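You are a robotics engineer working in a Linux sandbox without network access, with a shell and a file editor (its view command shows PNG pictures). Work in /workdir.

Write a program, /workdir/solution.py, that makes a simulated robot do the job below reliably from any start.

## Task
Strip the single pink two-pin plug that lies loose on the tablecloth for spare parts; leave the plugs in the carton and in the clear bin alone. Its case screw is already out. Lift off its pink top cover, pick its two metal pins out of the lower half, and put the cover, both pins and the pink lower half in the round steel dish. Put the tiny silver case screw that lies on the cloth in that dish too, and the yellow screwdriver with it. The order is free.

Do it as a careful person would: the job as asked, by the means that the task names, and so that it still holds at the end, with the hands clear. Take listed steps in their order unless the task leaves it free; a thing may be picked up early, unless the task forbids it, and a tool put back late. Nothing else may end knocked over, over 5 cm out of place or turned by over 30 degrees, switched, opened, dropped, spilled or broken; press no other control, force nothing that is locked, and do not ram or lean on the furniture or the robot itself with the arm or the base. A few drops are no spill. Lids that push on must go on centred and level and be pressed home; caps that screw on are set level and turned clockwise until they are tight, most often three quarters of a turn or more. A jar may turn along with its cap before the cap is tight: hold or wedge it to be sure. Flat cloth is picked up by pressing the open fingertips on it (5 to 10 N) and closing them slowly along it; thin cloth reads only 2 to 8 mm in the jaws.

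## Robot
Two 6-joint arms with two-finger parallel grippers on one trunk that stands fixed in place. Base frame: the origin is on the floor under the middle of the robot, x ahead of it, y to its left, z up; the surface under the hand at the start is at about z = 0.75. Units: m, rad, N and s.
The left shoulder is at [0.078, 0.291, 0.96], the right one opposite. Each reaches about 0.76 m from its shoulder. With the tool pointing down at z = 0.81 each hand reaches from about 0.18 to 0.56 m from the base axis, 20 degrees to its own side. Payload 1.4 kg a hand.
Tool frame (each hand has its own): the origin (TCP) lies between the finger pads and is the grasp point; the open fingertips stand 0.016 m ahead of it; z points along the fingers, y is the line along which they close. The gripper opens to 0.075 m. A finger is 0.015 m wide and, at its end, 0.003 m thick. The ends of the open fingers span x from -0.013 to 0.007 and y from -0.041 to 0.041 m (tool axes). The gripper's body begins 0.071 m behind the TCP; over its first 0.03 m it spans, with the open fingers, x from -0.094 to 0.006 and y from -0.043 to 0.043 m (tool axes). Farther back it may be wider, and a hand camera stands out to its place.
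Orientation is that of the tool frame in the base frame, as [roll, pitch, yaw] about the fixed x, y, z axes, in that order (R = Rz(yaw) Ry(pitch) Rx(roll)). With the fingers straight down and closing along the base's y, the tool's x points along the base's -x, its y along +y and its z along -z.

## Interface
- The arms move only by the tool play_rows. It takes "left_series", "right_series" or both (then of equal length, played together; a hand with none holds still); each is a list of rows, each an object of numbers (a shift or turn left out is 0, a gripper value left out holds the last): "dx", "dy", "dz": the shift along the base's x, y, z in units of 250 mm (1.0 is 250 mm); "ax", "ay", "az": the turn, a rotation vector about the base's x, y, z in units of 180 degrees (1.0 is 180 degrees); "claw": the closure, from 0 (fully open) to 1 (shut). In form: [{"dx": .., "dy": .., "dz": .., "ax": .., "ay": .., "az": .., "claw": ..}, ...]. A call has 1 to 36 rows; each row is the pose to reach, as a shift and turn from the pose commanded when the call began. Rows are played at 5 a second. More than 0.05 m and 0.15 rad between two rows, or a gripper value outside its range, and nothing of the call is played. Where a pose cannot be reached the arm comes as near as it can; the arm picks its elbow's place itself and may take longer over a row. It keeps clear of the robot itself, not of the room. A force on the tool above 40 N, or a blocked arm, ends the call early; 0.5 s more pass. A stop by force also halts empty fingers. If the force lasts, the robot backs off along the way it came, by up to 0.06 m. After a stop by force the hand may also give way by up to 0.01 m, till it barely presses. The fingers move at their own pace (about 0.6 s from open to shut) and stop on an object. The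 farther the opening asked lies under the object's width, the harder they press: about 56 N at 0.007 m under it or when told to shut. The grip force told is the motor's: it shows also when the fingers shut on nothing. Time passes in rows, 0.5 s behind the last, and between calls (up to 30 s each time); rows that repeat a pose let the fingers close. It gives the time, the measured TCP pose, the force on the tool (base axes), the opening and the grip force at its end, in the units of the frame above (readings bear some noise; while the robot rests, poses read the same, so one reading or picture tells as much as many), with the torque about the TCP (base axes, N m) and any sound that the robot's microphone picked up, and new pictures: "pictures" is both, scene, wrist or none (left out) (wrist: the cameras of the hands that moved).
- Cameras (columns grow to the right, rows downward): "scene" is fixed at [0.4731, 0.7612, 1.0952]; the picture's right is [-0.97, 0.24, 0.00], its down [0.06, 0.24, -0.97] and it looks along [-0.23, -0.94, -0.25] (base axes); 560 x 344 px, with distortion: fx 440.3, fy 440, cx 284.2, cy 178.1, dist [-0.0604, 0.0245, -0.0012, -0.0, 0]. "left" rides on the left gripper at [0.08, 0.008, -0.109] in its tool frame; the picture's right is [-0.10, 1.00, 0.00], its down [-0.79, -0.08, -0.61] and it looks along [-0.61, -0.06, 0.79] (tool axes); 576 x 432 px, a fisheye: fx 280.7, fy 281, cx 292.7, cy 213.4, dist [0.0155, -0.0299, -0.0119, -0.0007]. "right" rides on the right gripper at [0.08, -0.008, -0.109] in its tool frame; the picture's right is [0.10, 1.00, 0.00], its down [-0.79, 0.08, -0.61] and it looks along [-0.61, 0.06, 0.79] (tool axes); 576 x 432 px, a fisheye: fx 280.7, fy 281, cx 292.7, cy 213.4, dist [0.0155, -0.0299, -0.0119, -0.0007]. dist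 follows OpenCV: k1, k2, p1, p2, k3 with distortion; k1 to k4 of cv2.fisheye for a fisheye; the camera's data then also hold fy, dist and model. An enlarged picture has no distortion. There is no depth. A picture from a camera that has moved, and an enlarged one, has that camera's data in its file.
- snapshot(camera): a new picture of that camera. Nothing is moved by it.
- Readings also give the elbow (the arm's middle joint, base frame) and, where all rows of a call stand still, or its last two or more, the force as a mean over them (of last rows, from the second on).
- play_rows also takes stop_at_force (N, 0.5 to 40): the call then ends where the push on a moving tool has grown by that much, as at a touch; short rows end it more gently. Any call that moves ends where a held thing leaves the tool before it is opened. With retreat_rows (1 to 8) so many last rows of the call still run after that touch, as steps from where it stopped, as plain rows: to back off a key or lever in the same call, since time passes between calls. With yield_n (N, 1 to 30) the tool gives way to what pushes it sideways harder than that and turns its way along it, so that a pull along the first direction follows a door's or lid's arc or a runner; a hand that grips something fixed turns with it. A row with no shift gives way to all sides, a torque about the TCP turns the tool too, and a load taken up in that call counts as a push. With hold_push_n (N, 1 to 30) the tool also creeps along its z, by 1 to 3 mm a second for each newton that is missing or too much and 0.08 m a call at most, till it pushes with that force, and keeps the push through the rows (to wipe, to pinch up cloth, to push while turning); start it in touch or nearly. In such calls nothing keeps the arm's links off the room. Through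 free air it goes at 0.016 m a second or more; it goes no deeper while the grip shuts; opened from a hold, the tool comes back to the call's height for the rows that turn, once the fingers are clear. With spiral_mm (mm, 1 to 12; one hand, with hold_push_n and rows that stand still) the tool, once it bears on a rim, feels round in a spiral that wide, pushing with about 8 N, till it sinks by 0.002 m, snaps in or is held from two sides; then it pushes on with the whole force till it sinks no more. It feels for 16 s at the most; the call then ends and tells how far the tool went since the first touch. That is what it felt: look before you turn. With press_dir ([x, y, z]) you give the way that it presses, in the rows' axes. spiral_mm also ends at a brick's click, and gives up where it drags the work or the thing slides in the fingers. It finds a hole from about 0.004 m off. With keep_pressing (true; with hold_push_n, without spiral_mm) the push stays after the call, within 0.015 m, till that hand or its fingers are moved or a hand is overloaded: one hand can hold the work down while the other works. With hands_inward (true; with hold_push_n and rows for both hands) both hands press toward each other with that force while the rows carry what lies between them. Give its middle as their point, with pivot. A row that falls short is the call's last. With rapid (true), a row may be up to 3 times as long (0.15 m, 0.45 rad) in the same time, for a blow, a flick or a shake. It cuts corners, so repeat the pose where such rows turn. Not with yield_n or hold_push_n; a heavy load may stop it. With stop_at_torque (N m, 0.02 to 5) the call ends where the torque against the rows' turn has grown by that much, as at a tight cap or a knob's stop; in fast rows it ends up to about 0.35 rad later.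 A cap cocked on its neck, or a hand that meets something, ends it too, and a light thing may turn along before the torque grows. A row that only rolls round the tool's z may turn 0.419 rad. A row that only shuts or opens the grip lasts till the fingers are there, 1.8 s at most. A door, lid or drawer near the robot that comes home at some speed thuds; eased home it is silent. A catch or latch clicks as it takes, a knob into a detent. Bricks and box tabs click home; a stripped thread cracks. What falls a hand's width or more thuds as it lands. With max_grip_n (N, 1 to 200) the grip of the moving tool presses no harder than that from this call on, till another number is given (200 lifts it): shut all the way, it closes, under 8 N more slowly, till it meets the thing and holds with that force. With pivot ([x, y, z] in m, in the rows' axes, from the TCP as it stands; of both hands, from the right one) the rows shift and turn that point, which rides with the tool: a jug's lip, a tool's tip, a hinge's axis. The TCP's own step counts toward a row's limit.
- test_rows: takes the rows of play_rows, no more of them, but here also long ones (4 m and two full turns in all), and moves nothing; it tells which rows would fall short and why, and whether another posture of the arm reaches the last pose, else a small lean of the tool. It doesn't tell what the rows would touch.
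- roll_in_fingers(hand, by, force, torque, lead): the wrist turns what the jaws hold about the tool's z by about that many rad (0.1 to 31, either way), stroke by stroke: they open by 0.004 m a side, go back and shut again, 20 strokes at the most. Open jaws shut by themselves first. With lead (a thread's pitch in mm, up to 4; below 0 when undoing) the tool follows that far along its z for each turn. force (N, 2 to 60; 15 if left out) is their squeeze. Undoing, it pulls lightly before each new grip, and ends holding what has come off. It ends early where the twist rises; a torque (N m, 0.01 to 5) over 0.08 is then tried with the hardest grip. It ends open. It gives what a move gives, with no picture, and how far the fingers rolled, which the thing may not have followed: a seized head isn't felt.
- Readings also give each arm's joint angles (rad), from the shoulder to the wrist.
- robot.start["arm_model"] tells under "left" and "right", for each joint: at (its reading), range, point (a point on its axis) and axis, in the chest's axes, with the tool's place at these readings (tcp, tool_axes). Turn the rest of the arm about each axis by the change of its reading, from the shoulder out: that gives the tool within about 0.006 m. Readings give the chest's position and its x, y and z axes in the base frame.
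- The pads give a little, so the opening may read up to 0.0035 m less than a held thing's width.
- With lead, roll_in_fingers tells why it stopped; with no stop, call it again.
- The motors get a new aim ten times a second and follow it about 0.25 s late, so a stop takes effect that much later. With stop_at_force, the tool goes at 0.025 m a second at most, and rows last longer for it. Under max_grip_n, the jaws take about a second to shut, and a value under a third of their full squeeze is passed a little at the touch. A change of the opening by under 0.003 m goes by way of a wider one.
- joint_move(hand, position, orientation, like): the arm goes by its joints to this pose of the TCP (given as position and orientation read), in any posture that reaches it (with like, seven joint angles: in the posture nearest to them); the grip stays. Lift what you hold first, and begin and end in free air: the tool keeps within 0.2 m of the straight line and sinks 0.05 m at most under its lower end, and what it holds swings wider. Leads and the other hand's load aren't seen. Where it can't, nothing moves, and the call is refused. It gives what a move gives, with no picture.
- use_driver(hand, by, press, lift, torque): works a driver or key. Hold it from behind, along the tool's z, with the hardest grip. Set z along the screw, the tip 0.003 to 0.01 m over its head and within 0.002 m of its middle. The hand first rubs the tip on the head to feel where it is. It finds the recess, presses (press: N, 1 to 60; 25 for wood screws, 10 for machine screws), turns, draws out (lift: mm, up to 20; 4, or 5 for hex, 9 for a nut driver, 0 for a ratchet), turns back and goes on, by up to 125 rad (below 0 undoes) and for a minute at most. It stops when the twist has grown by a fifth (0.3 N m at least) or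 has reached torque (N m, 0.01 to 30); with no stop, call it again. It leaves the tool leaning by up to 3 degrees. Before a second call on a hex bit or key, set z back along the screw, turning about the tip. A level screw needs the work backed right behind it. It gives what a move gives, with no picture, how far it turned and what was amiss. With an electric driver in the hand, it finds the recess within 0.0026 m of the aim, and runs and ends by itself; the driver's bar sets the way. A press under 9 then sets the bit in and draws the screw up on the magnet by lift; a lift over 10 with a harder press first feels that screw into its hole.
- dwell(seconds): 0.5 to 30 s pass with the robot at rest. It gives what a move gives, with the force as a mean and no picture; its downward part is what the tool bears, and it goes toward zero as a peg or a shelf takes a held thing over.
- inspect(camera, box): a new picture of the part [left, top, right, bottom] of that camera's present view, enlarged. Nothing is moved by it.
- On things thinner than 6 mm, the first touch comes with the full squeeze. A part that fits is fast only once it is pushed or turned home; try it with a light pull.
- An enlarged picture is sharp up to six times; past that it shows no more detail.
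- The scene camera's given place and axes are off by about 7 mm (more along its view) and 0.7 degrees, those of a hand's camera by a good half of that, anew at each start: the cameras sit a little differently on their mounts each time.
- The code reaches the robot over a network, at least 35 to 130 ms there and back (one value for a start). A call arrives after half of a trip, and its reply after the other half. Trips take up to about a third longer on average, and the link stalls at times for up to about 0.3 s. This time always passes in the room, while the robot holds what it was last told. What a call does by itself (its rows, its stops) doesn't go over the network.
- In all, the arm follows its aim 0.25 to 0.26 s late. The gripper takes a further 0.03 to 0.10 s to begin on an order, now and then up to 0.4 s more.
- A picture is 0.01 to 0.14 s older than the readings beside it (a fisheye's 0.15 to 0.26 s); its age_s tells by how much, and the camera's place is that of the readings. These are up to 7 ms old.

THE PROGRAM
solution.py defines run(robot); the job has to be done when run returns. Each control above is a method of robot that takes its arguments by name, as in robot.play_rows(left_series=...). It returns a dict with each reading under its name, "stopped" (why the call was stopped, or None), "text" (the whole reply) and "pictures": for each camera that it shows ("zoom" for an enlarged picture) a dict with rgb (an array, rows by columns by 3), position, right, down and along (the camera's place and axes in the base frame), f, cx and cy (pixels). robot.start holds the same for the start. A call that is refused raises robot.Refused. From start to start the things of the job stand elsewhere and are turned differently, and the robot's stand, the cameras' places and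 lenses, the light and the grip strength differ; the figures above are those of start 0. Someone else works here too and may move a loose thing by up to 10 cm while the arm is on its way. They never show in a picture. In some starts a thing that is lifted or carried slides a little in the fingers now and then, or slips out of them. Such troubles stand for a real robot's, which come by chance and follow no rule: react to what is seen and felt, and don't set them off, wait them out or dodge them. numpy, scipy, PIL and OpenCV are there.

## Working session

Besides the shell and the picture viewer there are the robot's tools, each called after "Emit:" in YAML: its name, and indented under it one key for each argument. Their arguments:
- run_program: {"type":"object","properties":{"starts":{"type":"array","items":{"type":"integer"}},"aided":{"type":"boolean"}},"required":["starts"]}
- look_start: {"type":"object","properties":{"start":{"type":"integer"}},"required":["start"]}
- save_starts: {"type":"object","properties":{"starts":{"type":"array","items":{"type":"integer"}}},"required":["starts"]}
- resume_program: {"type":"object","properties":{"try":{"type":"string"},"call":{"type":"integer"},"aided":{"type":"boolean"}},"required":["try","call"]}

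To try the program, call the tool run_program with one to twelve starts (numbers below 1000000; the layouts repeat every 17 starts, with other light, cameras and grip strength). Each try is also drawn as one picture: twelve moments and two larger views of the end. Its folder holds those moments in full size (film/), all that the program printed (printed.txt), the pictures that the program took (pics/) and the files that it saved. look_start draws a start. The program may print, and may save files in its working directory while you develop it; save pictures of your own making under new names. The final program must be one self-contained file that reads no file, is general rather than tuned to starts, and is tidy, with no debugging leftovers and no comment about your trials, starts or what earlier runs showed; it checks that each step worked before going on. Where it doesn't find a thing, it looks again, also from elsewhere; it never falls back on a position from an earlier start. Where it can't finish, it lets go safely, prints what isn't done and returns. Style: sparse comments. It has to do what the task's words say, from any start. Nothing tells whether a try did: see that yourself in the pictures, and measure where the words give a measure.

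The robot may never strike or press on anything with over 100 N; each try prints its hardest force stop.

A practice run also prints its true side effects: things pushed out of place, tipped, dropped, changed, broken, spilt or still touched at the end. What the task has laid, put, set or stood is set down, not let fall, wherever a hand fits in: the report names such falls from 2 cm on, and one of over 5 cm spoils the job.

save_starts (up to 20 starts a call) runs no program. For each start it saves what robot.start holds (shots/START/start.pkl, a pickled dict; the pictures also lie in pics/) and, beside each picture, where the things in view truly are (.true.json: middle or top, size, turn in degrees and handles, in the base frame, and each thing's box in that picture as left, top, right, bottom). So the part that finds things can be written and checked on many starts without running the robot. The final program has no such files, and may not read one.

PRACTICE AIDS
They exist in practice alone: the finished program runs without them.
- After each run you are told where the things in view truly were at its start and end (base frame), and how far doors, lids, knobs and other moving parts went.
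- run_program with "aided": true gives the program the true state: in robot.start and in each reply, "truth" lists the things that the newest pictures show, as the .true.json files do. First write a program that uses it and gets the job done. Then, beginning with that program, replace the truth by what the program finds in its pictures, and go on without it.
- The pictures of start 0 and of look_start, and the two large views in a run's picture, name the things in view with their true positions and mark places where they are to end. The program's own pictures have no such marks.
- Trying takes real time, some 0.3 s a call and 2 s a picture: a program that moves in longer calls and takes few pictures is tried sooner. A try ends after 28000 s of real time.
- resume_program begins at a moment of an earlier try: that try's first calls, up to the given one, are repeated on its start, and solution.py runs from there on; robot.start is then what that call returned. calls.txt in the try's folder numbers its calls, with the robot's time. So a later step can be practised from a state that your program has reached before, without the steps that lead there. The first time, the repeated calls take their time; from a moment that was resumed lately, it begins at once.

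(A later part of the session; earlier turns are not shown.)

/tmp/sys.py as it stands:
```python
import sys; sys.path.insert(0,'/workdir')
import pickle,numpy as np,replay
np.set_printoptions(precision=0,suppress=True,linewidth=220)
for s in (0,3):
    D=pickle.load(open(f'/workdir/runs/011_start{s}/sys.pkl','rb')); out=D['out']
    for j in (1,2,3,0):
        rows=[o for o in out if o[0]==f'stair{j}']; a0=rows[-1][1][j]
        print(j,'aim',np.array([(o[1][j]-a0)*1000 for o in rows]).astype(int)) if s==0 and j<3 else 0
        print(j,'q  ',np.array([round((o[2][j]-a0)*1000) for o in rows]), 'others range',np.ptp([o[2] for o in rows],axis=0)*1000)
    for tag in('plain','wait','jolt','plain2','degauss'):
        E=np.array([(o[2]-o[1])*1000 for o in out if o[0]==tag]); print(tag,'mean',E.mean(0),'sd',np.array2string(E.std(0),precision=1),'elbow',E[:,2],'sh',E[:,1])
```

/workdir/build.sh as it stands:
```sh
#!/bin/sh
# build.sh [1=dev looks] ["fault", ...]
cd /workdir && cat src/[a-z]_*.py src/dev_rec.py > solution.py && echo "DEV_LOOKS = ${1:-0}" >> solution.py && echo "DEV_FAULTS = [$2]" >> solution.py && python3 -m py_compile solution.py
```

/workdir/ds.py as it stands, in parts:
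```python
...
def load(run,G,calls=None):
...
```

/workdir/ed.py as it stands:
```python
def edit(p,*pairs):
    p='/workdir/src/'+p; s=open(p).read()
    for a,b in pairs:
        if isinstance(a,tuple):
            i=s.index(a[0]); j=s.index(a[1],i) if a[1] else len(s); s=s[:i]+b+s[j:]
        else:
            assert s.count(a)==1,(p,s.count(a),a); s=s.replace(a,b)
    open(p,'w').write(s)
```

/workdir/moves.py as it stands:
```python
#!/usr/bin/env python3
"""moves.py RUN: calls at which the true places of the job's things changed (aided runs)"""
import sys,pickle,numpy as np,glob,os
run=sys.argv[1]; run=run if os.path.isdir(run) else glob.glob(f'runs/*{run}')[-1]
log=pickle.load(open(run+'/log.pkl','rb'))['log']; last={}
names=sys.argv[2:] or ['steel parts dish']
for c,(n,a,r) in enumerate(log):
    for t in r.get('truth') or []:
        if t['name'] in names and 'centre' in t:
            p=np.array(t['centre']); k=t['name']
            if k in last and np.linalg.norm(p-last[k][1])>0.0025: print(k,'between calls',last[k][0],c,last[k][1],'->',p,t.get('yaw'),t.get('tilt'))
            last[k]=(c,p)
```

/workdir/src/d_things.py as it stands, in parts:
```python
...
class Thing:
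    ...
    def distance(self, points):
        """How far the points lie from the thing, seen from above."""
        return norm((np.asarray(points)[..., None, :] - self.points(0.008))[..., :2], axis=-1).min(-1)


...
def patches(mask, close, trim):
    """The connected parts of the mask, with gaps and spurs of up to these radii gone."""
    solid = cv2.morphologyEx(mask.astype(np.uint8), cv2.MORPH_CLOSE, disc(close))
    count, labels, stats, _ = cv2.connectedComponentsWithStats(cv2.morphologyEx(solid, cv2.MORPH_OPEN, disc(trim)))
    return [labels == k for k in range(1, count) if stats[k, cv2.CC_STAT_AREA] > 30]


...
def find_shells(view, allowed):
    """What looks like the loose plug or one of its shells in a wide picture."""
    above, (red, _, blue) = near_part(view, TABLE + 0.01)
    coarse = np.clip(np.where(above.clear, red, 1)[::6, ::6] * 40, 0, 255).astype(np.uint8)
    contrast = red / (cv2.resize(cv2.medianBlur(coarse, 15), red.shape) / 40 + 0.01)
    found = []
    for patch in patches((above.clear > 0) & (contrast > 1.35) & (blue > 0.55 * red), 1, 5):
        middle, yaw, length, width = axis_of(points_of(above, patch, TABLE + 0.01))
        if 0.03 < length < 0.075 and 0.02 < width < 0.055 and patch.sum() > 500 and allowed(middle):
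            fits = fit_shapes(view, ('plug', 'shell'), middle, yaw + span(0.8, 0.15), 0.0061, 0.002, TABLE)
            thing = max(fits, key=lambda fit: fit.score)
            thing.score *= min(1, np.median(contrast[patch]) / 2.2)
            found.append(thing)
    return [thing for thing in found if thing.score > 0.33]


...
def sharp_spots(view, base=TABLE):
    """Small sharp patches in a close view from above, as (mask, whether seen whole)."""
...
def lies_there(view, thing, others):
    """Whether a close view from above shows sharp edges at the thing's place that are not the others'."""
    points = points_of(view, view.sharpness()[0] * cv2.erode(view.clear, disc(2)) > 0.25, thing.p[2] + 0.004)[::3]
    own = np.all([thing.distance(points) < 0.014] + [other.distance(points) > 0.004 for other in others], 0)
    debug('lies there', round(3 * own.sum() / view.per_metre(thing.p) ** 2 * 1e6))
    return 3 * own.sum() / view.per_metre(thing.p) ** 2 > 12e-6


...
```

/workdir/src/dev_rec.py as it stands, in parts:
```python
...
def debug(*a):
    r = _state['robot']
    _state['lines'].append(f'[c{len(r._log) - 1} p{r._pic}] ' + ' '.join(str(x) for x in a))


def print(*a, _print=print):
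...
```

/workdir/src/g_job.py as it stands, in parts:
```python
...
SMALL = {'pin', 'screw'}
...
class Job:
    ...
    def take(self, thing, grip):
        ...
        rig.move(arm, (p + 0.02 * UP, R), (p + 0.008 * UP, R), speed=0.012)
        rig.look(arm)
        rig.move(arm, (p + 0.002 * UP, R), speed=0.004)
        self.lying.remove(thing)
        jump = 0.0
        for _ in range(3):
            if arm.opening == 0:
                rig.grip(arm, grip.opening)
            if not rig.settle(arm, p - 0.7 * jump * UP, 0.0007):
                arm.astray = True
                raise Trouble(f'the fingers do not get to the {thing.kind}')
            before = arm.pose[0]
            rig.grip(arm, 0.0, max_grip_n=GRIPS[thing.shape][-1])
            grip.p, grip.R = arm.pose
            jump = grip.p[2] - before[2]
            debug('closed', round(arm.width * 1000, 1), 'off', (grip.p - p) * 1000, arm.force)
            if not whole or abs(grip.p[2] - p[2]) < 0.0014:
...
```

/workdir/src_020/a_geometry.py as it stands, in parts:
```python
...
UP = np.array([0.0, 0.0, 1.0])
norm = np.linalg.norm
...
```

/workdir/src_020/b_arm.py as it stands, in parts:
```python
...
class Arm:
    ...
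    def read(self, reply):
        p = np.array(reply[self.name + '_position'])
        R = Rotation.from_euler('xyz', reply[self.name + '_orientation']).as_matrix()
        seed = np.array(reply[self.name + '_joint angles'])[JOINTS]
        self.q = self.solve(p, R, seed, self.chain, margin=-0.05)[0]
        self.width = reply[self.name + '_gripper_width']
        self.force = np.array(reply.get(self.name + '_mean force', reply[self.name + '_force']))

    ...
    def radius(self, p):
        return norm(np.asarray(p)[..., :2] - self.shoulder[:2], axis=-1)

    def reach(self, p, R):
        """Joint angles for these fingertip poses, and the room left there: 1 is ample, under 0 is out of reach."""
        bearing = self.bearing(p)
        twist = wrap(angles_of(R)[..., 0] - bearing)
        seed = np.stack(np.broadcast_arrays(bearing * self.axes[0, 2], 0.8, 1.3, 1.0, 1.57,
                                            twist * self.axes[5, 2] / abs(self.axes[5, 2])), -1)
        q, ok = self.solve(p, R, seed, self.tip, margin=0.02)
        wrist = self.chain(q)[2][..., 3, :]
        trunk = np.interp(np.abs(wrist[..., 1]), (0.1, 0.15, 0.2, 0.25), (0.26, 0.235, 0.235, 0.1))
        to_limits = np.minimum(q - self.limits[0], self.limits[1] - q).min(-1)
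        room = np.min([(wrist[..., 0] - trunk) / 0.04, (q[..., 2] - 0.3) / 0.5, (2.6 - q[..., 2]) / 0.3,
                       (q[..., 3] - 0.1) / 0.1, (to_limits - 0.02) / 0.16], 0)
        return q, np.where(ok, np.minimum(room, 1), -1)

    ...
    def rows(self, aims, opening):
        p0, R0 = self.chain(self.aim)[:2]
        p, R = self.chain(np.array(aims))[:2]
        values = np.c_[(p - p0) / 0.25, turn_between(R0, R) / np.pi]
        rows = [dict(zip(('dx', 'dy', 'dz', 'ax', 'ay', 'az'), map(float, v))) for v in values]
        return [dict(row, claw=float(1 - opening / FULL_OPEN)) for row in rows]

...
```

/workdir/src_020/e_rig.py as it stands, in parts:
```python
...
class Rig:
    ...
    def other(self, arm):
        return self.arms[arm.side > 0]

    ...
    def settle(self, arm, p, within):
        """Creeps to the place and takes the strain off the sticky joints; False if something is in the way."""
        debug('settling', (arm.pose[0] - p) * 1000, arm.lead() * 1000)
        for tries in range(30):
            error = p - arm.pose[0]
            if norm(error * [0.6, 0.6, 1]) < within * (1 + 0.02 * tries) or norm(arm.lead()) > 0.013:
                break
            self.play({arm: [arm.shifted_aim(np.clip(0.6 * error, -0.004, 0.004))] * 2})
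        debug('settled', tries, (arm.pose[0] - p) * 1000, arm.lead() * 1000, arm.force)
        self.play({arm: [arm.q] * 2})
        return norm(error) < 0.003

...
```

View /tmp/pv.png

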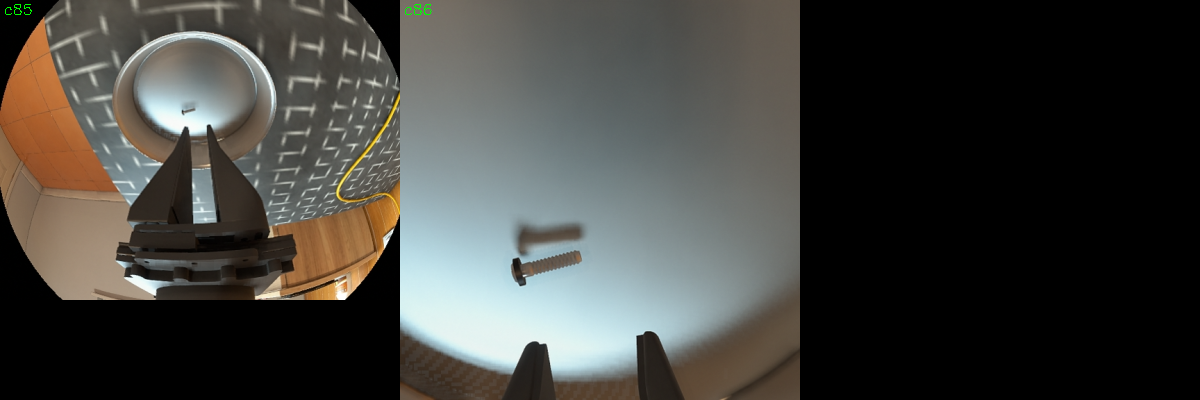

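```bash
cd /workdir; python3 - <<'EOF'
from ed import edit
edit('d_things.py',
("""    found = []
    for spot, whole in sharp_spots(view, base):""","""    for patch in patches(brassy, mm, mm):
        brassy &= ~patch | (np.ptp(np.argwhere(patch), axis=0).max() < 25 * mm)
    found = []
    for spot, whole in sharp_spots(view, base):"""),
("thing.distance(points) < 0.014]","thing.distance(points) < 0.025]"),
)
edit('b_arm.py',("(2.6 - q[..., 2]) / 0.3,\n","(self.radius(p) - 0.15) / 0.06,\n"))
edit('e_rig.py',("within * (1 + 0.02 * tries)","within * (1 + 0.04 * tries)"),
("        return norm(error) < 0.003","        return norm(error) < 0.002 + 2 * within"))
edit('g_job.py',("rig.settle(arm, p - 0.7 * jump * UP, 0.0007)","rig.settle(arm, p - 0.7 * jump * UP, 0.0007 if whole or thing.kind in SMALL else 0.001)"))
EOF
sed -n 30,60p e5.py; grep -h "lies there" runs/02[01]*/debug.txt | awk '{print $NF}' | tr '\n' ' '; timeout 550 python3 e5.py x 2>&1 | tail -12
```

```text
                    f=mm[0]; dy=np.degrees(G['wrap'](f.yaw-t.yaw))
                    out.append(('ok '+f.shape,np.r_[f.score,(f.p-t.p)@t.R*1e3,dy],pic(t.p,f'{f.score:.2f} {dy:.0f}') if f.score<0.4 or abs(dy)>6 else None))
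        for f in found:
            if good(f.p,5) and not any(np.linalg.norm(f.p-t.p)<0.005 for t in small): out.append(('false '+f.shape,f.score,pic(f.p,f'{f.shape[:2]} F {f.score:.2f}') if f.score>0.25 else None))
    return out
with mp.Pool(2) as P: R=sum(P.map(one,range(len(S)),8),[])
for key in sorted({r[0] for r in R}):
    x=np.array([r[1] for r in R if r[0]==key]); print(key,len(x),np.percentile(x,[0,10,50,90,100],axis=0).T.round(2).tolist() if x.any() else '')
save('/tmp/a.png',tile([r[2] for r in sorted(R,key=lambda r:r[0]=='T false') if r[2] is not None][:50],10))
34 65 57 86 255 268 30 66 77 135 289 97 32 63 70 122 275 97 29 72 70 142 246 127 34 65 59 112 285 247 32 65 60 152 292 117 33 70 59 131 275 154 29 66 92 151 277 224 42 61 76 121 278 163 34 65 62 108 260 102 9 69 70 162 315 133 34 59 102 119 256 107 26 84 103 283 303 106 15 62 66 171 288 236 ok pin 47 [[0.33, 0.41, 0.48, 0.6, 0.69], [-2.41, -1.53, 0.18, 1.74, 2.84], [-4.02, -1.6, 0.38, 2.34, 3.16], [0.0, 0.0, 0.0, 0.0, 0.0], [-5.44, -3.88, 0.1, 2.19, 5.93]]
ok upright screw 15 [[0.53, 0.59, 0.7, 0.73, 0.73], [-1.31, -1.27, 0.03, 1.47, 1.64], [-2.58, -0.76, 0.35, 1.23, 2.05], [0.0, 0.0, 0.0, 0.0, 0.0], [-118.08, -98.42, -36.34, 96.89, 174.24]]
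```

```bash
cd /workdir; python3 - <<'EOF'
from ed import edit
edit('b_arm.py',("""(self.radius(p) - 0.15) / 0.06,
                       (q[..., 3] - 0.1) / 0.1, (to_limits - 0.02) / 0.16], 0)""","""(2.6 - q[..., 2]) / 0.3,
                       (self.radius(p) - 0.15) / 0.06, (q[..., 3] - 0.1) / 0.1, (to_limits - 0.02) / 0.16], 0)"""))
EOF
./build.sh 0 "'drop screw','drop pin','drop shell','drop screwdriver'"; python3 -c "print([ (n,n%17) for n in (1709,2407,3411,4500,5606,6712)])"
```

```text
[(1709, 9), (2407, 10), (3411, 11), (4500, 12), (5606, 13), (6712, 14)]
```

Emit:
run_program:
  starts: [1709,2407,3411,4500,5606,6712]
  aided: true

```text
start 1709: the program ran to its end; ended at 737 s after 455 calls; force stops 0; side effects: boxed plug screw was dropped, not set down; case screw was let fall 7 cm into its place; picture: runs/022_start1709/film.png
truly, at the start (base frame, m): plug cover middle [0.436, 0.0, 0.762], turned -90.0 degrees; parts dish top [0.384, -0.211, 0.764], turned 156.0 degrees; plug pin middle [0.383, 0.052, 0.754], turned 148.0 degrees; plug pin middle [0.358, 0.097, 0.754], turned 84.0 degrees; upper-row plug middle [0.436, 0.0, 0.754], turned -90.0 degrees; yellow screwdriver middle [0.502, 0.224, 0.759], turned 8.0 degrees; steel parts dish middle [0.384, -0.211, 0.771], turned 156.0 degrees
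truly, at the end (base frame, m): plug cover middle [0.395, -0.182, 0.768], turned -125.0 degrees; parts dish top [0.384, -0.211, 0.764], turned 156.0 degrees; plug pin middle [0.408, -0.218, 0.768], turned 114.0 degrees; plug pin middle [0.395, -0.237, 0.768], turned 106.0 degrees; upper-row plug middle [0.359, -0.236, 0.771], turned -129.0 degrees; case screw middle [0.367, -0.119, 0.757], turned 86.0 degrees; yellow screwdriver middle [0.392, -0.223, 0.784], turned -43.0 degrees; terminal screw middle [0.405, -0.234, 0.772], turned to 0.0 degrees (shut 720.0, open 0.0); steel parts dish middle [0.384, -0.211, 0.771], turned 156.0 degrees; terminal screw middle [0.417, -0.214, 0.772], turned to 0.0 degrees (shut 720.0, open 0.0)
truly, parts that move: terminal screw turns from 720 (shut) to 0 (open) degrees: 0 at the start, 0 to 0 on the way, 0 at the end; carton lock tab turns from 0 (shut) to 120 (open) degrees: 165 at the start, 165 to 165 on the way, 165 at the end; wide carton flap turns from 0 (shut) to 120 (open) degrees: 214 at the start, 214 to 214 on the way, 214 at the end; previous channel key slides from 0 (shut) to 1 (open) mm: -0 at the start, -0 to -0 on the way, -0 at the end; next channel key slides from 0 (shut) to 1 (open) mm: -0 at the start, -0 to -0 on the way, -0 at the end; volume down key slides from 0 (shut) to 1 (open) mm: -0 at the start, -0 to -0 on the way, -0 at the end; volume up key slides from 0 (shut) to 1 (open) mm: -0 at the start, -0 to -0 on the way, -0 at the end; terminal screw turns from 720 (shut) to 0 (open) degrees: 0 at the start, 0 to 0 on the way, 0 at the end
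[c69] injected slip
[c81] the screw is not where it was
[c190] injected slip
[c455] Not in the dish: the case screw

start 2407: the program ran to its end; ended at 612 s after 367 calls; force stops 0; side effects: none; picture: runs/022_start2407/film.png
truly, at the start (base frame, m): plug cover middle [0.488, -0.05, 0.762], turned -90.0 degrees; parts dish top [0.388, -0.222, 0.764], turned -56.0 degrees; plug pin middle [0.376, -0.062, 0.754], turned -129.0 degrees; yellow screwdriver middle [0.583, 0.181, 0.759], turned -4.0 degrees; steel parts dish middle [0.388, -0.222, 0.771], turned -56.0 degrees
truly, at the end (base frame, m): plug cover middle [0.403, -0.195, 0.768], turned -136.0 degrees; parts dish top [0.388, -0.222, 0.764], turned -56.0 degrees; plug pin middle [0.413, -0.23, 0.768], turned 140.0 degrees; plug pin middle [0.396, -0.252, 0.768], turned -96.0 degrees; upper-row plug middle [0.356, -0.237, 0.768], turned -132.0 degrees; yellow screwdriver middle [0.4, -0.231, 0.784], turned -42.0 degrees; terminal screw middle [0.386, -0.251, 0.772], turned to 0.0 degrees (shut 720.0, open 0.0); steel parts dish middle [0.388, -0.222, 0.771], turned -56.0 degrees; terminal screw middle [0.419, -0.222, 0.772], turned to 0.0 degrees (shut 720.0, open 0.0); remote control middle [0.578, 0.42, 0.761], turned -92.0 degrees
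truly, parts that move: terminal screw turns from 720 (shut) to 0 (open) degrees: 0 at the start, 0 to 0 on the way, 0 at the end; wide carton flap turns from 0 (shut) to 120 (open) degrees: 214 at the start, 214 to 214 on the way, 214 at the end; terminal screw turns from 720 (shut) to 0 (open) degrees: 0 at the start, 0 to 0 on the way, 0 at the end; terminal screw turns from 720 (shut) to 0 (open) degrees: 0 at the start, 0 to 0 on the way, 0 at the end; carton lock tab turns from 0 (shut) to 120 (open) degrees: 165 at the start, 165 to 165 on the way, 165 at the end; previous channel key slides from 0 (shut) to 1 (open) mm: -0 at the start, -0 to -0 on the way, -0 at the end; next channel key slides from 0 (shut) to 1 (open) mm: -0 at the start, -0 to -0 on the way, -0 at the end; volume down key slides from 0 (shut) to 1 (open) mm: -0 at the start, -0 to -0 on the way, -0 at the end
[c79] injected slip
[c367] Everything is in the dish.

start 3411: the program ran to its end; ended at 631 s after 363 calls; force stops 0; side effects: none; picture: runs/022_start3411/film.png
truly, at the start (base frame, m): plug cover middle [0.424, 0.05, 0.762], turned -90.0 degrees; parts dish top [0.354, -0.19, 0.764], turned 128.0 degrees; plug pin middle [0.515, 0.124, 0.754], turned 47.0 degrees; plug pin middle [0.473, 0.019, 0.754], turned 101.0 degrees; upper-row plug middle [0.424, 0.05, 0.754], turned -90.0 degrees; yellow screwdriver middle [0.608, 0.169, 0.759], turned -4.0 degrees; steel parts dish middle [0.354, -0.19, 0.771], turned 128.0 degrees
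truly, at the end (base frame, m): plug cover middle [0.378, -0.161, 0.768], turned -130.0 degrees; parts dish top [0.354, -0.19, 0.764], turned 128.0 degrees; plug pin middle [0.379, -0.188, 0.768], turned 37.0 degrees; plug pin middle [0.365, -0.219, 0.768], turned 100.0 degrees; upper-row plug middle [0.325, -0.209, 0.768], turned -133.0 degrees; case screw middle [0.358, -0.196, 0.771], turned -131.0 degrees; yellow screwdriver middle [0.361, -0.201, 0.784], turned -57.0 degrees; terminal screw middle [0.375, -0.217, 0.772], turned to 0.0 degrees (shut 720.0, open 0.0); steel parts dish middle [0.354, -0.19, 0.771], turned 128.0 degrees; terminal screw middle [0.385, -0.196, 0.772], turned to 0.0 degrees (shut 720.0, open 0.0); remote control middle [0.628, 0.52, 0.761], turned -92.0 degrees
truly, parts that move: terminal screw turns from 720 (shut) to 0 (open) degrees: 0 at the start, 0 to 0 on the way, 0 at the end; carton lock tab turns from 0 (shut) to 120 (open) degrees: 165 at the start, 165 to 165 on the way, 165 at the end; wide carton flap turns from 0 (shut) to 120 (open) degrees: 214 at the start, 214 to 214 on the way, 214 at the end; narrow carton flap turns from 0 (shut) to 120 (open) degrees: 103 at the start, 103 to 103 on the way, 103 at the end; terminal screw turns from 720 (shut) to 0 (open) degrees: 0 at the start, 0 to 0 on the way, 0 at the end; terminal screw turns from 720 (shut) to 0 (open) degrees: 0 at the start, 0 to 0 on the way, 0 at the end; previous channel key slides from 0 (shut) to 1 (open) mm: -0 at the start, -0 to -0 on the way, -0 at the end; next channel key slides from 0 (shut) to 1 (open) mm: -0 at the start, -0 to -0 on the way, -0 at the end
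[c74] injected slip
[c363] Everything is in the dish.

start 4500: the program ran to its end; ended at 663 s after 409 calls; force stops 0; side effects: none; picture: runs/022_start4500/film.png
truly, at the start (base frame, m): plug cover middle [0.494, 0.05, 0.762], turned -90.0 degrees; parts dish top [0.428, -0.091, 0.764], turned 1.0 degrees; plug pin middle [0.401, 0.1, 0.754], turned 4.0 degrees; upper-row plug middle [0.494, 0.05, 0.754], turned -90.0 degrees; yellow screwdriver middle [0.568, 0.201, 0.759], turned -129.0 degrees; steel parts dish middle [0.428, -0.091, 0.771], turned 1.0 degrees
truly, at the end (base frame, m): plug cover middle [0.455, -0.114, 0.768], turned -35.0 degrees; parts dish top [0.428, -0.091, 0.764], turned 1.0 degrees; plug pin middle [0.398, -0.103, 0.768], turned -127.0 degrees; plug pin middle [0.416, -0.122, 0.768], turned -37.0 degrees; upper-row plug middle [0.412, -0.064, 0.768], turned -47.0 degrees; case screw middle [0.413, -0.1, 0.766], turned -73.0 degrees; yellow screwdriver middle [0.416, -0.104, 0.784], turned -144.0 degrees; terminal screw middle [0.41, -0.13, 0.772], turned to 0.0 degrees (shut 720.0, open 0.0); terminal screw middle [0.39, -0.097, 0.772], turned to 0.0 degrees (shut 720.0, open 0.0); steel parts dish middle [0.428, -0.091, 0.771], turned 1.0 degrees
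truly, parts that move: terminal screw turns from 720 (shut) to 0 (open) degrees: 0 at the start, 0 to 0 on the way, 0 at the end; terminal screw turns from 720 (shut) to 0 (open) degrees: 0 at the start, 0 to 0 on the way, 0 at the end; terminal screw turns from 720 (shut) to 0 (open) degrees: 0 at the start, 0 to 0 on the way, 0 at the end; carton lock tab turns from 0 (shut) to 120 (open) degrees: 165 at the start, 165 to 165 on the way, 165 at the end; wide carton flap turns from 0 (shut) to 120 (open) degrees: 214 at the start, 214 to 214 on the way, 214 at the end; previous channel key slides from 0 (shut) to 1 (open) mm: -0 at the start, -0 to -0 on the way, -0 at the end; next channel key slides from 0 (shut) to 1 (open) mm: -0 at the start, -0 to -0 on the way, -0 at the end; volume down key slides from 0 (shut) to 1 (open) mm: -0 at the start, -0 to -0 on the way, -0 at the end
[c79] injected slip
[c409] Everything is in the dish.

start 5606: the program ran to its end; ended at 1238 s after 779 calls; force stops 0; side effects: boxed plug pin b was dropped, not set down; boxed plug cover was dropped, not set down; boxed plug screw was dropped, not set down; plug cover was let fall 7 cm into its place; plug pin was let fall 8 cm into its place; case screw was let fall 6 cm into its place; picture: runs/022_start5606/film.png
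truly, at the start (base frame, m): plug cover middle [0.417, 0.0, 0.762], turned -90.0 degrees; parts dish top [0.425, -0.127, 0.764], turned 96.0 degrees; plug pin middle [0.327, 0.084, 0.754], turned 112.0 degrees; plug pin middle [0.314, -0.036, 0.754], turned 161.0 degrees; upper-row plug middle [0.417, 0.0, 0.754], turned -90.0 degrees; yellow screwdriver middle [0.462, 0.105, 0.759], turned 145.0 degrees; steel parts dish middle [0.425, -0.127, 0.771], turned 96.0 degrees
truly, at the end (base frame, m): plug cover middle [0.407, -0.037, 0.754], turned -79.0 degrees; parts dish top [0.425, -0.127, 0.764], turned 96.0 degrees; plug pin middle [0.454, -0.12, 0.768], turned 173.0 degrees; plug pin middle [0.374, -0.063, 0.754], turned 120.0 degrees; upper-row plug middle [0.444, -0.157, 0.768], turned -62.0 degrees; case screw middle [0.382, -0.004, 0.752], turned -69.0 degrees; yellow screwdriver middle [0.434, -0.11, 0.784], turned 32.0 degrees; steel parts dish middle [0.425, -0.127, 0.771], turned 96.0 degrees; terminal screw middle [0.455, -0.11, 0.772], turned to 0.0 degrees (shut 720.0, open 0.0); remote control middle [0.629, 0.47, 0.761], turned -92.0 degrees
truly, parts that move: volume down key slides from 0 (shut) to 1 (open) mm: -0 at the start, -0 to -0 on the way, -0 at the end; terminal screw turns from 720 (shut) to 0 (open) degrees: 0 at the start, 0 to 0 on the way, 0 at the end; carton lock tab turns from 0 (shut) to 120 (open) degrees: 165 at the start, 165 to 165 on the way, 165 at the end; wide carton flap turns from 0 (shut) to 120 (open) degrees: 214 at the start, 214 to 214 on the way, 214 at the end; previous channel key slides from 0 (shut) to 1 (open) mm: -0 at the start, -0 to -0 on the way, -0 at the end; next channel key slides from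 0 (shut) to 1 (open) mm: -0 at the start, -0 to -0 on the way, -0 at the end; volume up key slides from 0 (shut) to 1 (open) mm: -0 at the start, -0 to -0 on the way, -0 at the end; remote power key slides from 0 (shut) to 1 (open) mm: -0 at the start, -0 to -0 on the way, -0 at the end
[c65] injected slip
[c779] Not in the dish: the case screw

start 6712: the program ran to its end; ended at 639 s after 356 calls; force stops 0; side effects: none; picture: runs/022_start6712/film.png
truly, at the start (base frame, m): plug cover middle [0.409, 0.0, 0.762], turned -90.0 degrees; parts dish top [0.425, -0.273, 0.764], turned 91.0 degrees; plug pin middle [0.484, 0.005, 0.754], turned 139.0 degrees; plug pin middle [0.302, -0.095, 0.754], turned -174.0 degrees; upper-row plug middle [0.409, 0.0, 0.754], turned -90.0 degrees; yellow screwdriver middle [0.359, 0.202, 0.759], turned -123.0 degrees; steel parts dish middle [0.425, -0.273, 0.771], turned 91.0 degrees; remote control middle [0.579, 0.47, 0.761], turned -92.0 degrees
truly, at the end (base frame, m): plug cover middle [0.454, -0.292, 0.768], turned -58.0 degrees; parts dish top [0.426, -0.272, 0.764], turned 89.0 degrees; plug pin middle [0.409, -0.297, 0.768], turned 76.0 degrees; plug pin middle [0.392, -0.278, 0.768], turned 153.0 degrees; upper-row plug middle [0.417, -0.242, 0.768], turned -55.0 degrees; case screw middle [0.407, -0.273, 0.766], turned 67.0 degrees; yellow screwdriver middle [0.412, -0.287, 0.784], turned -146.0 degrees; terminal screw middle [0.396, -0.269, 0.772], turned to 0.0 degrees (shut 720.0, open 0.0); steel parts dish middle [0.426, -0.272, 0.771], turned 89.0 degrees; previous channel key middle [0.583, 0.457, 0.772], slid to -0.0 (shut 0.0, open 0.001); remote control middle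 [0.579, 0.47, 0.761], turned -92.0 degrees; volume down key middle [0.584, 0.483, 0.772], slid to -0.0 (shut 0.0, open 0.001); next channel key middle [0.596, 0.457, 0.772], slid to -0.0 (shut 0.0, open 0.001); volume up key middle [0.597, 0.483, 0.772], slid to -0.0 (shut 0.0, open 0.001); remote power key middle [0.66, 0.477, 0.772], slid to -0.0 (shut 0.0, open 0.001)
truly, parts that move: wide carton flap turns from 0 (shut) to 120 (open) degrees: 214 at the start, 214 to 214 on the way, 214 at the end; carton lock tab turns from 0 (shut) to 120 (open) degrees: 165 at the start, 165 to 165 on the way, 165 at the end; previous channel key slides from 0 (shut) to 1 (open) mm: -0 at the start, -0 to -0 on the way, -0 at the end; next channel key slides from 0 (shut) to 1 (open) mm: -0 at the start, -0 to -0 on the way, -0 at the end; volume down key slides from 0 (shut) to 1 (open) mm: -0 at the start, -0 to -0 on the way, -0 at the end; volume up key slides from 0 (shut) to 1 (open) mm: -0 at the start, -0 to -0 on the way, -0 at the end; terminal screw turns from 720 (shut) to 0 (open) degrees: 0 at the start, 0 to 0 on the way, 0 at the end; remote power key slides from 0 (shut) to 1 (open) mm: -0 at the start, -0 to -0 on the way, -0 at the end
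[c70] injected slip
[c356] Everything is in the dish.
```

```bash
cd /workdir; f() { grep -v "look \(left\|right\) True\|dish 0\|settl\|look over\|grip plan\|release plan\|regained" runs/$1/debug.txt | awk -v a=$2 -v b=$3 '{c=substr($1,3)+0; if (c>=a && c<=b) print}' | cut -c1-130; }; f 022_start1709 62 110; python3 moves.py 022_start1709 'case screw' | cut -c1-140 | sed -n '3,12p'; echo; f 022_start5606 60 440 | head -50;  python3 moves.py 022_start5606 'case screw' | cut -c1-140 | tail -3
```

```text
[c64 p34] closed 4.3 off [-0.492  0.145  0.73 ] [0.33 0.49 0.03]
[c66 p34] lifted 4.3
[c66 p34] INJECT drop screw
[c69 p34] PRINT injected slip
[c76 p37] small? [('upright screw', 0.11), ('screw', 0.21)] [ 0.234 -0.103  0.75 ]
[c76 p37] small? [('upright screw', 0.16), ('screw', 0.12)] [ 0.247 -0.131  0.75 ]
[c77 p38] small? [('upright screw', 0.62), ('screw', 0.16)] [ 0.36  -0.127  0.75 ]
[c77 p38] noted upright screw [ 0.36  -0.127  0.75 ] 21 0.62
[c81 p40] PRINT the screw is not where it was
[c87 p44] small? [('upright screw', 0.63), ('screw', 0.15)] [ 0.36  -0.127  0.75 ]
[c87 p44] noted upright screw [ 0.36  -0.127  0.75 ] 19 0.63
[c91 p46] PRINT the screw is not where it was
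[c97 p50] small? [('upright screw', 0.62), ('screw', 0.15)] [ 0.36  -0.127  0.75 ]
[c97 p50] noted upright screw [ 0.36  -0.127  0.75 ] 18 0.62
[c101 p52] PRINT the screw is not where it was
[c106 p55] small? [('upright screw', 0.62), ('screw', 0.13)] [ 0.36  -0.127  0.75 ]
[c106 p55] noted upright screw [ 0.36  -0.127  0.75 ] 18 0.62
[c110 p57] PRINT the screw is not where it was
case screw between calls 66 67 [ 0.338 -0.049  0.828] -> [ 0.368 -0.119  0.828] 79.0 3
case screw between calls 67 68 [ 0.368 -0.119  0.828] -> [ 0.367 -0.119  0.757] 86.0 0

[c60 p30] closed 4.3 off [-0.552  1.527  0.19 ] [0.64 0.95 0.03]
[c62 p30] lifted 4.3
[c62 p30] INJECT drop screw
[c65 p30] PRINT injected slip
[c120 p67] small? [('pin', 0.06), ('flat pin', 0.16)] [0.222 0.084 0.75 ]
[c164 p89] small? [('upright screw', 0.13), ('screw', 0.25)] [0.223 0.116 0.75 ]
[c223 p122] small? [('upright screw', 0.15), ('screw', 0.22)] [0.222 0.098 0.75 ]
[c225 p124] small? [('upright screw', 0.28), ('screw', 0.33)] [ 0.217 -0.111  0.75 ]
[c230 p129] small? [('upright screw', 0.15), ('screw', 0.22)] [0.223 0.098 0.75 ]
[c236 p132] small? [('upright screw', 0.1), ('screw', 0.25)] [ 0.213 -0.179  0.75 ]
[c346 p206] small? [('upright screw', 0.12), ('screw', 0.2)] [ 0.212 -0.042  0.75 ]
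[c349 p209] small? [('upright screw', 0.1), ('screw', 0.23)] [ 0.21  -0.169  0.75 ]
[c350 p210] small? [('upright screw', 0.09), ('screw', 0.23)] [ 0.21  -0.169  0.75 ]
[c378 p226] small? [('upright screw', 0.12), ('screw', 0.28)] [0.218 0.235 0.75 ]
[c379 p227] small? [('upright screw', 0.14), ('screw', 0.15)] [0.213 0.106 0.75 ]
[c409 p246] small? [('upright screw', 0.15), ('screw', 0.29)] [0.229 0.385 0.75 ]
[c410 p247] small? [('upright screw', 0.1), ('screw', 0.35)] [0.224 0.256 0.75 ]
case screw between calls 62 63 [0.365 0.044 0.828] -> [ 0.39  -0.003  0.824] -18.0 3
case screw between calls 63 64 [ 0.39  -0.003  0.824] -> [ 0.39  -0.003  0.757] -15.0 0
case screw between calls 678 679 [ 0.39  -0.003  0.757] -> [ 0.382 -0.004  0.752] -68.0 84
```

```bash
cd /workdir; python3 pv.py 022_start1709 5 320 73-81; cp /tmp/pv.png /tmp/a.png; grep "look over" runs/022_start5606/debug.txt | awk '{c=substr($1,3)+0; if (c>=65 && c<=200) print}' | cut -c1-100 | head -12;  python3 pv.py 022_start5606 5 320 66-84; python3 -c "
import cv2,numpy as np
a=cv2.imread('/tmp/a.png');b=cv2.imread('/tmp/pv.png');cv2.imwrite('/tmp/m.png',np.vstack([a,b]))"
```

```text
[74, 75, 76, 77, 80, 81]
[c68 p30] look over [ 0.37  -0.007  0.75 ] right [ 0.357 -0.001  0.83 ] [43. -6. -0.]
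[c78 p38] look over [ 0.485 -0.015  0.75 ] right [ 0.434 -0.033  0.83 ] [34. -0.  0.]
[c84 p42] look over [ 0.489 -0.005  0.75 ] right [ 0.454 -0.013  0.83 ] [35.  6.  0.]
[c89 p45] look over [ 0.503 -0.064  0.75 ] right [ 0.45  -0.077  0.83 ] [28. -0.  0.]
[c95 p49] look over [ 0.286 -0.103  0.75 ] right [ 0.273 -0.096  0.83 ] [41. -6.  0.]
[c103 p55] look over [ 0.33 -0.12  0.75] right [ 0.318 -0.112  0.83 ] [34. -6.  0.]
[c110 p60] look over [0.386 0.139 0.75 ] left [0.38  0.136 0.83 ] [-26.  -6.   0.]
[c120 p67] look over [ 0.531 -0.079  0.75 ] right [ 0.495 -0.081  0.83 ] [25.  6. -0.]
[c127 p71] look over [ 0.524 -0.119  0.75 ] right [ 0.532 -0.101  0.83 ] [21. 11. -0.]
[c132 p74] look over [0.559 0.037 0.75 ] left [0.535 0.043 0.83 ] [-28.  17.  -0.]
[c138 p77] look over [0.478 0.162 0.75 ] left [0.487 0.153 0.83 ] [-18.  -0.   0.]
[c142 p79] look over [0.58  0.045 0.75 ] left [0.598 0.053 0.83 ] [-58.  25.  15.]
[71, 72, 73, 74, 75, 76, 77, 78, 81, 82, 83, 84]
```

View /tmp/m.png

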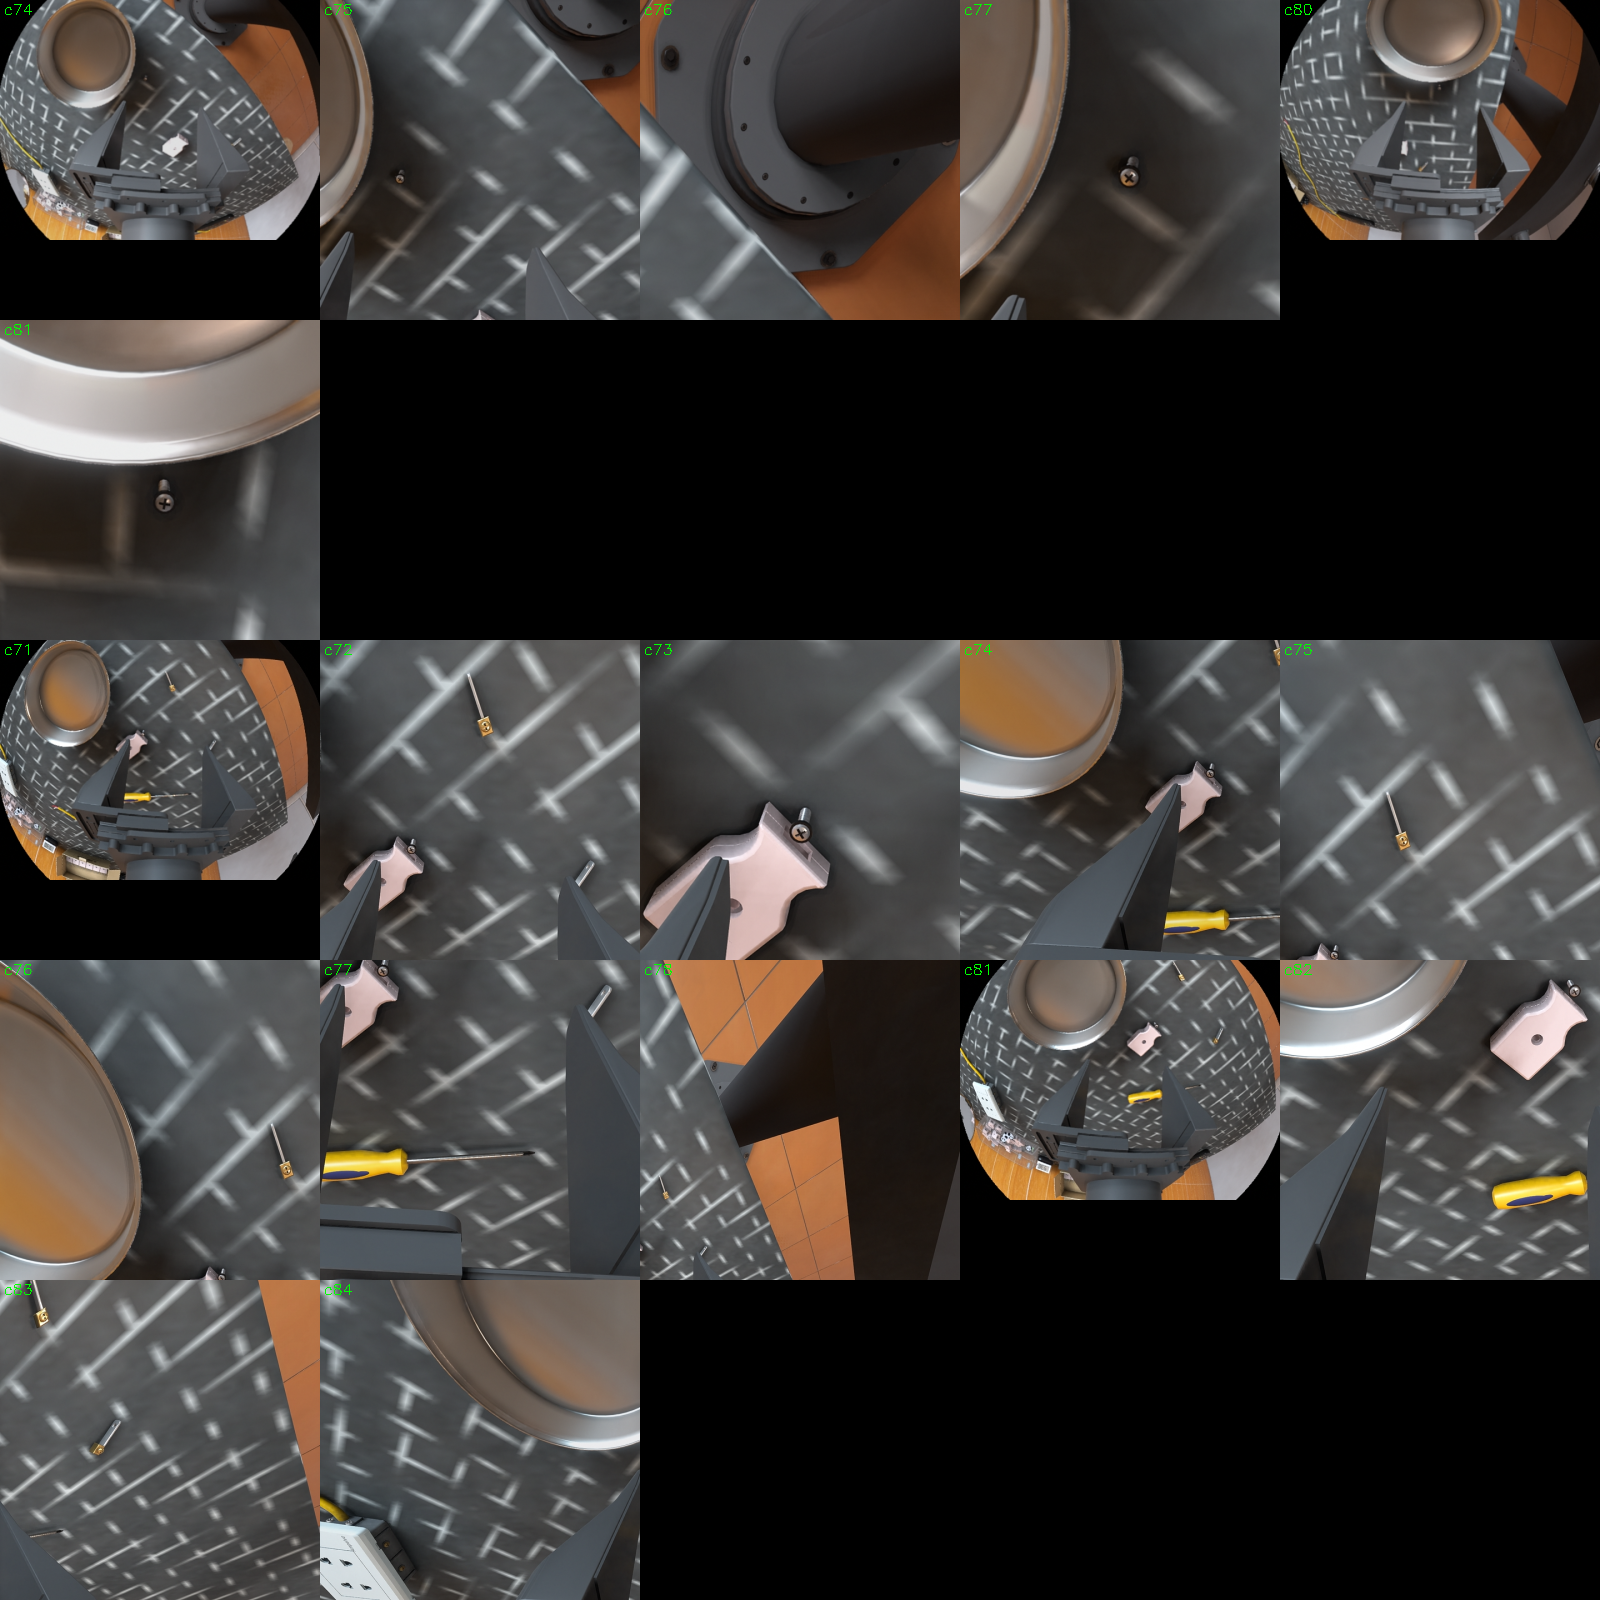

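```bash
cd /workdir; grep -n "INJECT\|PRINT" runs/022_start5606/debug.txt | cut -c1-80; f() { grep -v "look \(left\|right\) True\|dish 0\|settl\|grip plan\|release plan\|regained" runs/$1/debug.txt | awk -v a=$2 -v b=$3 '{c=substr($1,3)+0; if (c>=a && c<=b) print}' | cut -c1-110; }; for r in 022_start2407 022_start3411 022_start4500 022_start6712 022_start1709; do echo $r; grep -A12 "INJECT" runs/$r/debug.txt | grep "INJECT\|noted" | cut -c1-80 | awk '/INJECT/{printf "\n%s %s:", $1,$5} /noted/{printf " %s %s (%s)", $4,$5,$NF}'; echo; done; python3 - <<'EOF'
import re
L=open('/workdir/runs/022_start5606/debug.txt').read().split('\n')
for i,l in enumerate(L):
    if 'INJECT' in l and 'screw' not in l:
        print('\n'.join([x[:110] for x in L[i:i+30] if 'look over' in x or 'small?' in x or 'shell?' in x or 'INJ' in x][:5]))
EOF
```

```text
37:[c62 p30] INJECT drop screw
39:[c65 p30] PRINT injected slip
434:[c610 p385] INJECT drop pin
436:[c613 p385] PRINT injected slip
473:[c682 p395] INJECT drop shell
475:[c685 p395] PRINT injected slip
510:[c736 p404] INJECT drop screwdriver
512:[c739 p404] PRINT injected slip
539:[c779 p412] PRINT Not in the dish: the case screw
022_start2407

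[c76 screw: upright screw (0.74) pin [ (0.43)
[c139 pin: pin [ (0.61)
[c235 shell: shell [ (0.53) shell [ (0.54)
[c320 screwdriver: screwdriver [0.525 (1.0)
022_start3411

[c71 screw: upright screw (0.67) upright screw (0.63)
[c130 pin: pin [0.488 (0.62)
[c231 shell: shell [0.428 (0.54) shell [ (0.54)
[c316 screwdriver: screwdriver [0.544 (1.0)
022_start4500

[c76 screw: upright screw (0.72) upright screw (0.72)
[c157 pin: pin [0.551 (0.49)
[c271 shell: shell [0.49 (0.57) shell [0.458 (0.52)
[c364 screwdriver: screwdriver [0.556 (1.0)
022_start6712

[c67 screw: upright screw (0.73) upright screw (0.74)
[c126 pin: pin [0.487 (0.7)
[c226 shell: shell [ (0.52) shell [ (0.49)
[c310 screwdriver: screwdriver [0.456 (1.0)
022_start1709

[c66 screw: upright screw (0.62)
[c187 pin: pin [0.367 (0.58)
[c324 shell: shell [ (0.55) shell [ (0.56)
[c410 screwdriver: screwdriver [0.464 (1.0)
[c610 p385] INJECT drop pin
[c619 p387] small? [('pin', 0.66), ('flat pin', 0.21)] [0.342 0.081 0.75 ]
[c663 p393] shell? 0.51 0.47 [ 0.421 -0.009  0.75 ] [ 0.425 -0.009  0.75 ]
[c682 p395] INJECT drop shell
[c691 p397] shell? 0.33 0.5 [ 0.421 -0.013  0.75 ] [ 0.42  -0.009  0.75 ]
```

```bash
cd /workdir; cat > slides.py <<'EOF'
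"""slides.py GLOB..: per hold, how far the thing moved in the tool frame (mm) and its tilt range"""
import sys,pickle,numpy as np,glob,os
from scipy.spatial.transform import Rotation as Ro
N=('case screw','plug pin','plug cover','upper-row plug','yellow screwdriver'); rows=[]; other=[]
for pat in sys.argv[1:]:
  for run in sorted(glob.glob(f'runs/{pat}/log.pkl')):
    log=pickle.load(open(run,'rb'))['log']; first={}
    for side in('left','right'):
        cur=[]
        for c,(n,a,r) in enumerate(log):
            if side+'_position' not in r: continue
            if r[side+'_grip_force']>8 and r[side+'_gripper_width']>0.002:
                p=np.array(r[side+'_position']); R=Ro.from_euler('xyz',r[side+'_orientation']).as_matrix()
                T=[t for t in r.get('truth') or [] if t['name'] in N and np.linalg.norm(t['centre']-p)<(0.06 if 'yellow' in t['name'] else 0.035) and abs(r[side+'_gripper_width']-dict(zip(N,(.0043,.0054,.027,.027,.016)))[t['name']])<0.002]
                if cur: T=[t for t in T if t['name']==cur[0][1]]
                if T:
                    t=max(T,key=lambda t:t['centre'][2]) if not cur else min(T,key=lambda t:np.linalg.norm((t['centre']-p)@R-cur[-1][2])); cur.append((c,t['name'],(t['centre']-p)@R))
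            elif cur:
                x=np.array([k[2] for k in cur]); d=np.linalg.norm(np.diff(x,axis=0),axis=1) if len(x)>1 else np.zeros(1)
                rows.append((round(d.max()*1e3,1),run[5:-8],cur[0][1],cur[np.argmax(d)][0])); cur=[]
    for c,(n,a,r) in enumerate(log):
        for t in r.get('truth') or []:
            if 'centre' in t and 'plug' not in t['name'] and 'screw' not in t['name'] and t['name']!='hex nut':
                if np.linalg.norm(first.setdefault(t['name'],np.array(t['centre']))-t['centre'])>0.01: other.append((run[5:-8],t['name']))
print(len(rows),'holds; median',np.median([r[0] for r in rows])); print(*sorted(rows)[-8:],sep='\n'); print(sorted(set(other))[:10])
EOF
python3 slides.py '01[789]_*' '020_*' '022_*'
```

```text
189 holds; median 4.1
(np.float64(13.4), '022_start2407', 'yellow screwdriver', 348)
(np.float64(13.7), '022_start1709', 'plug pin', 221)
(np.float64(14.5), '018_start122', 'yellow screwdriver', 171)
(np.float64(14.5), '020_start129', 'yellow screwdriver', 236)
(np.float64(15.5), '018_start120', 'yellow screwdriver', 291)
(np.float64(15.9), '019_start143', 'plug pin', 106)
(np.float64(16.3), '020_start139', 'plug cover', 182)
(np.float64(16.5), '017_start0', 'yellow screwdriver', 286)
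[('017_start0', 'steel parts dish')]
```

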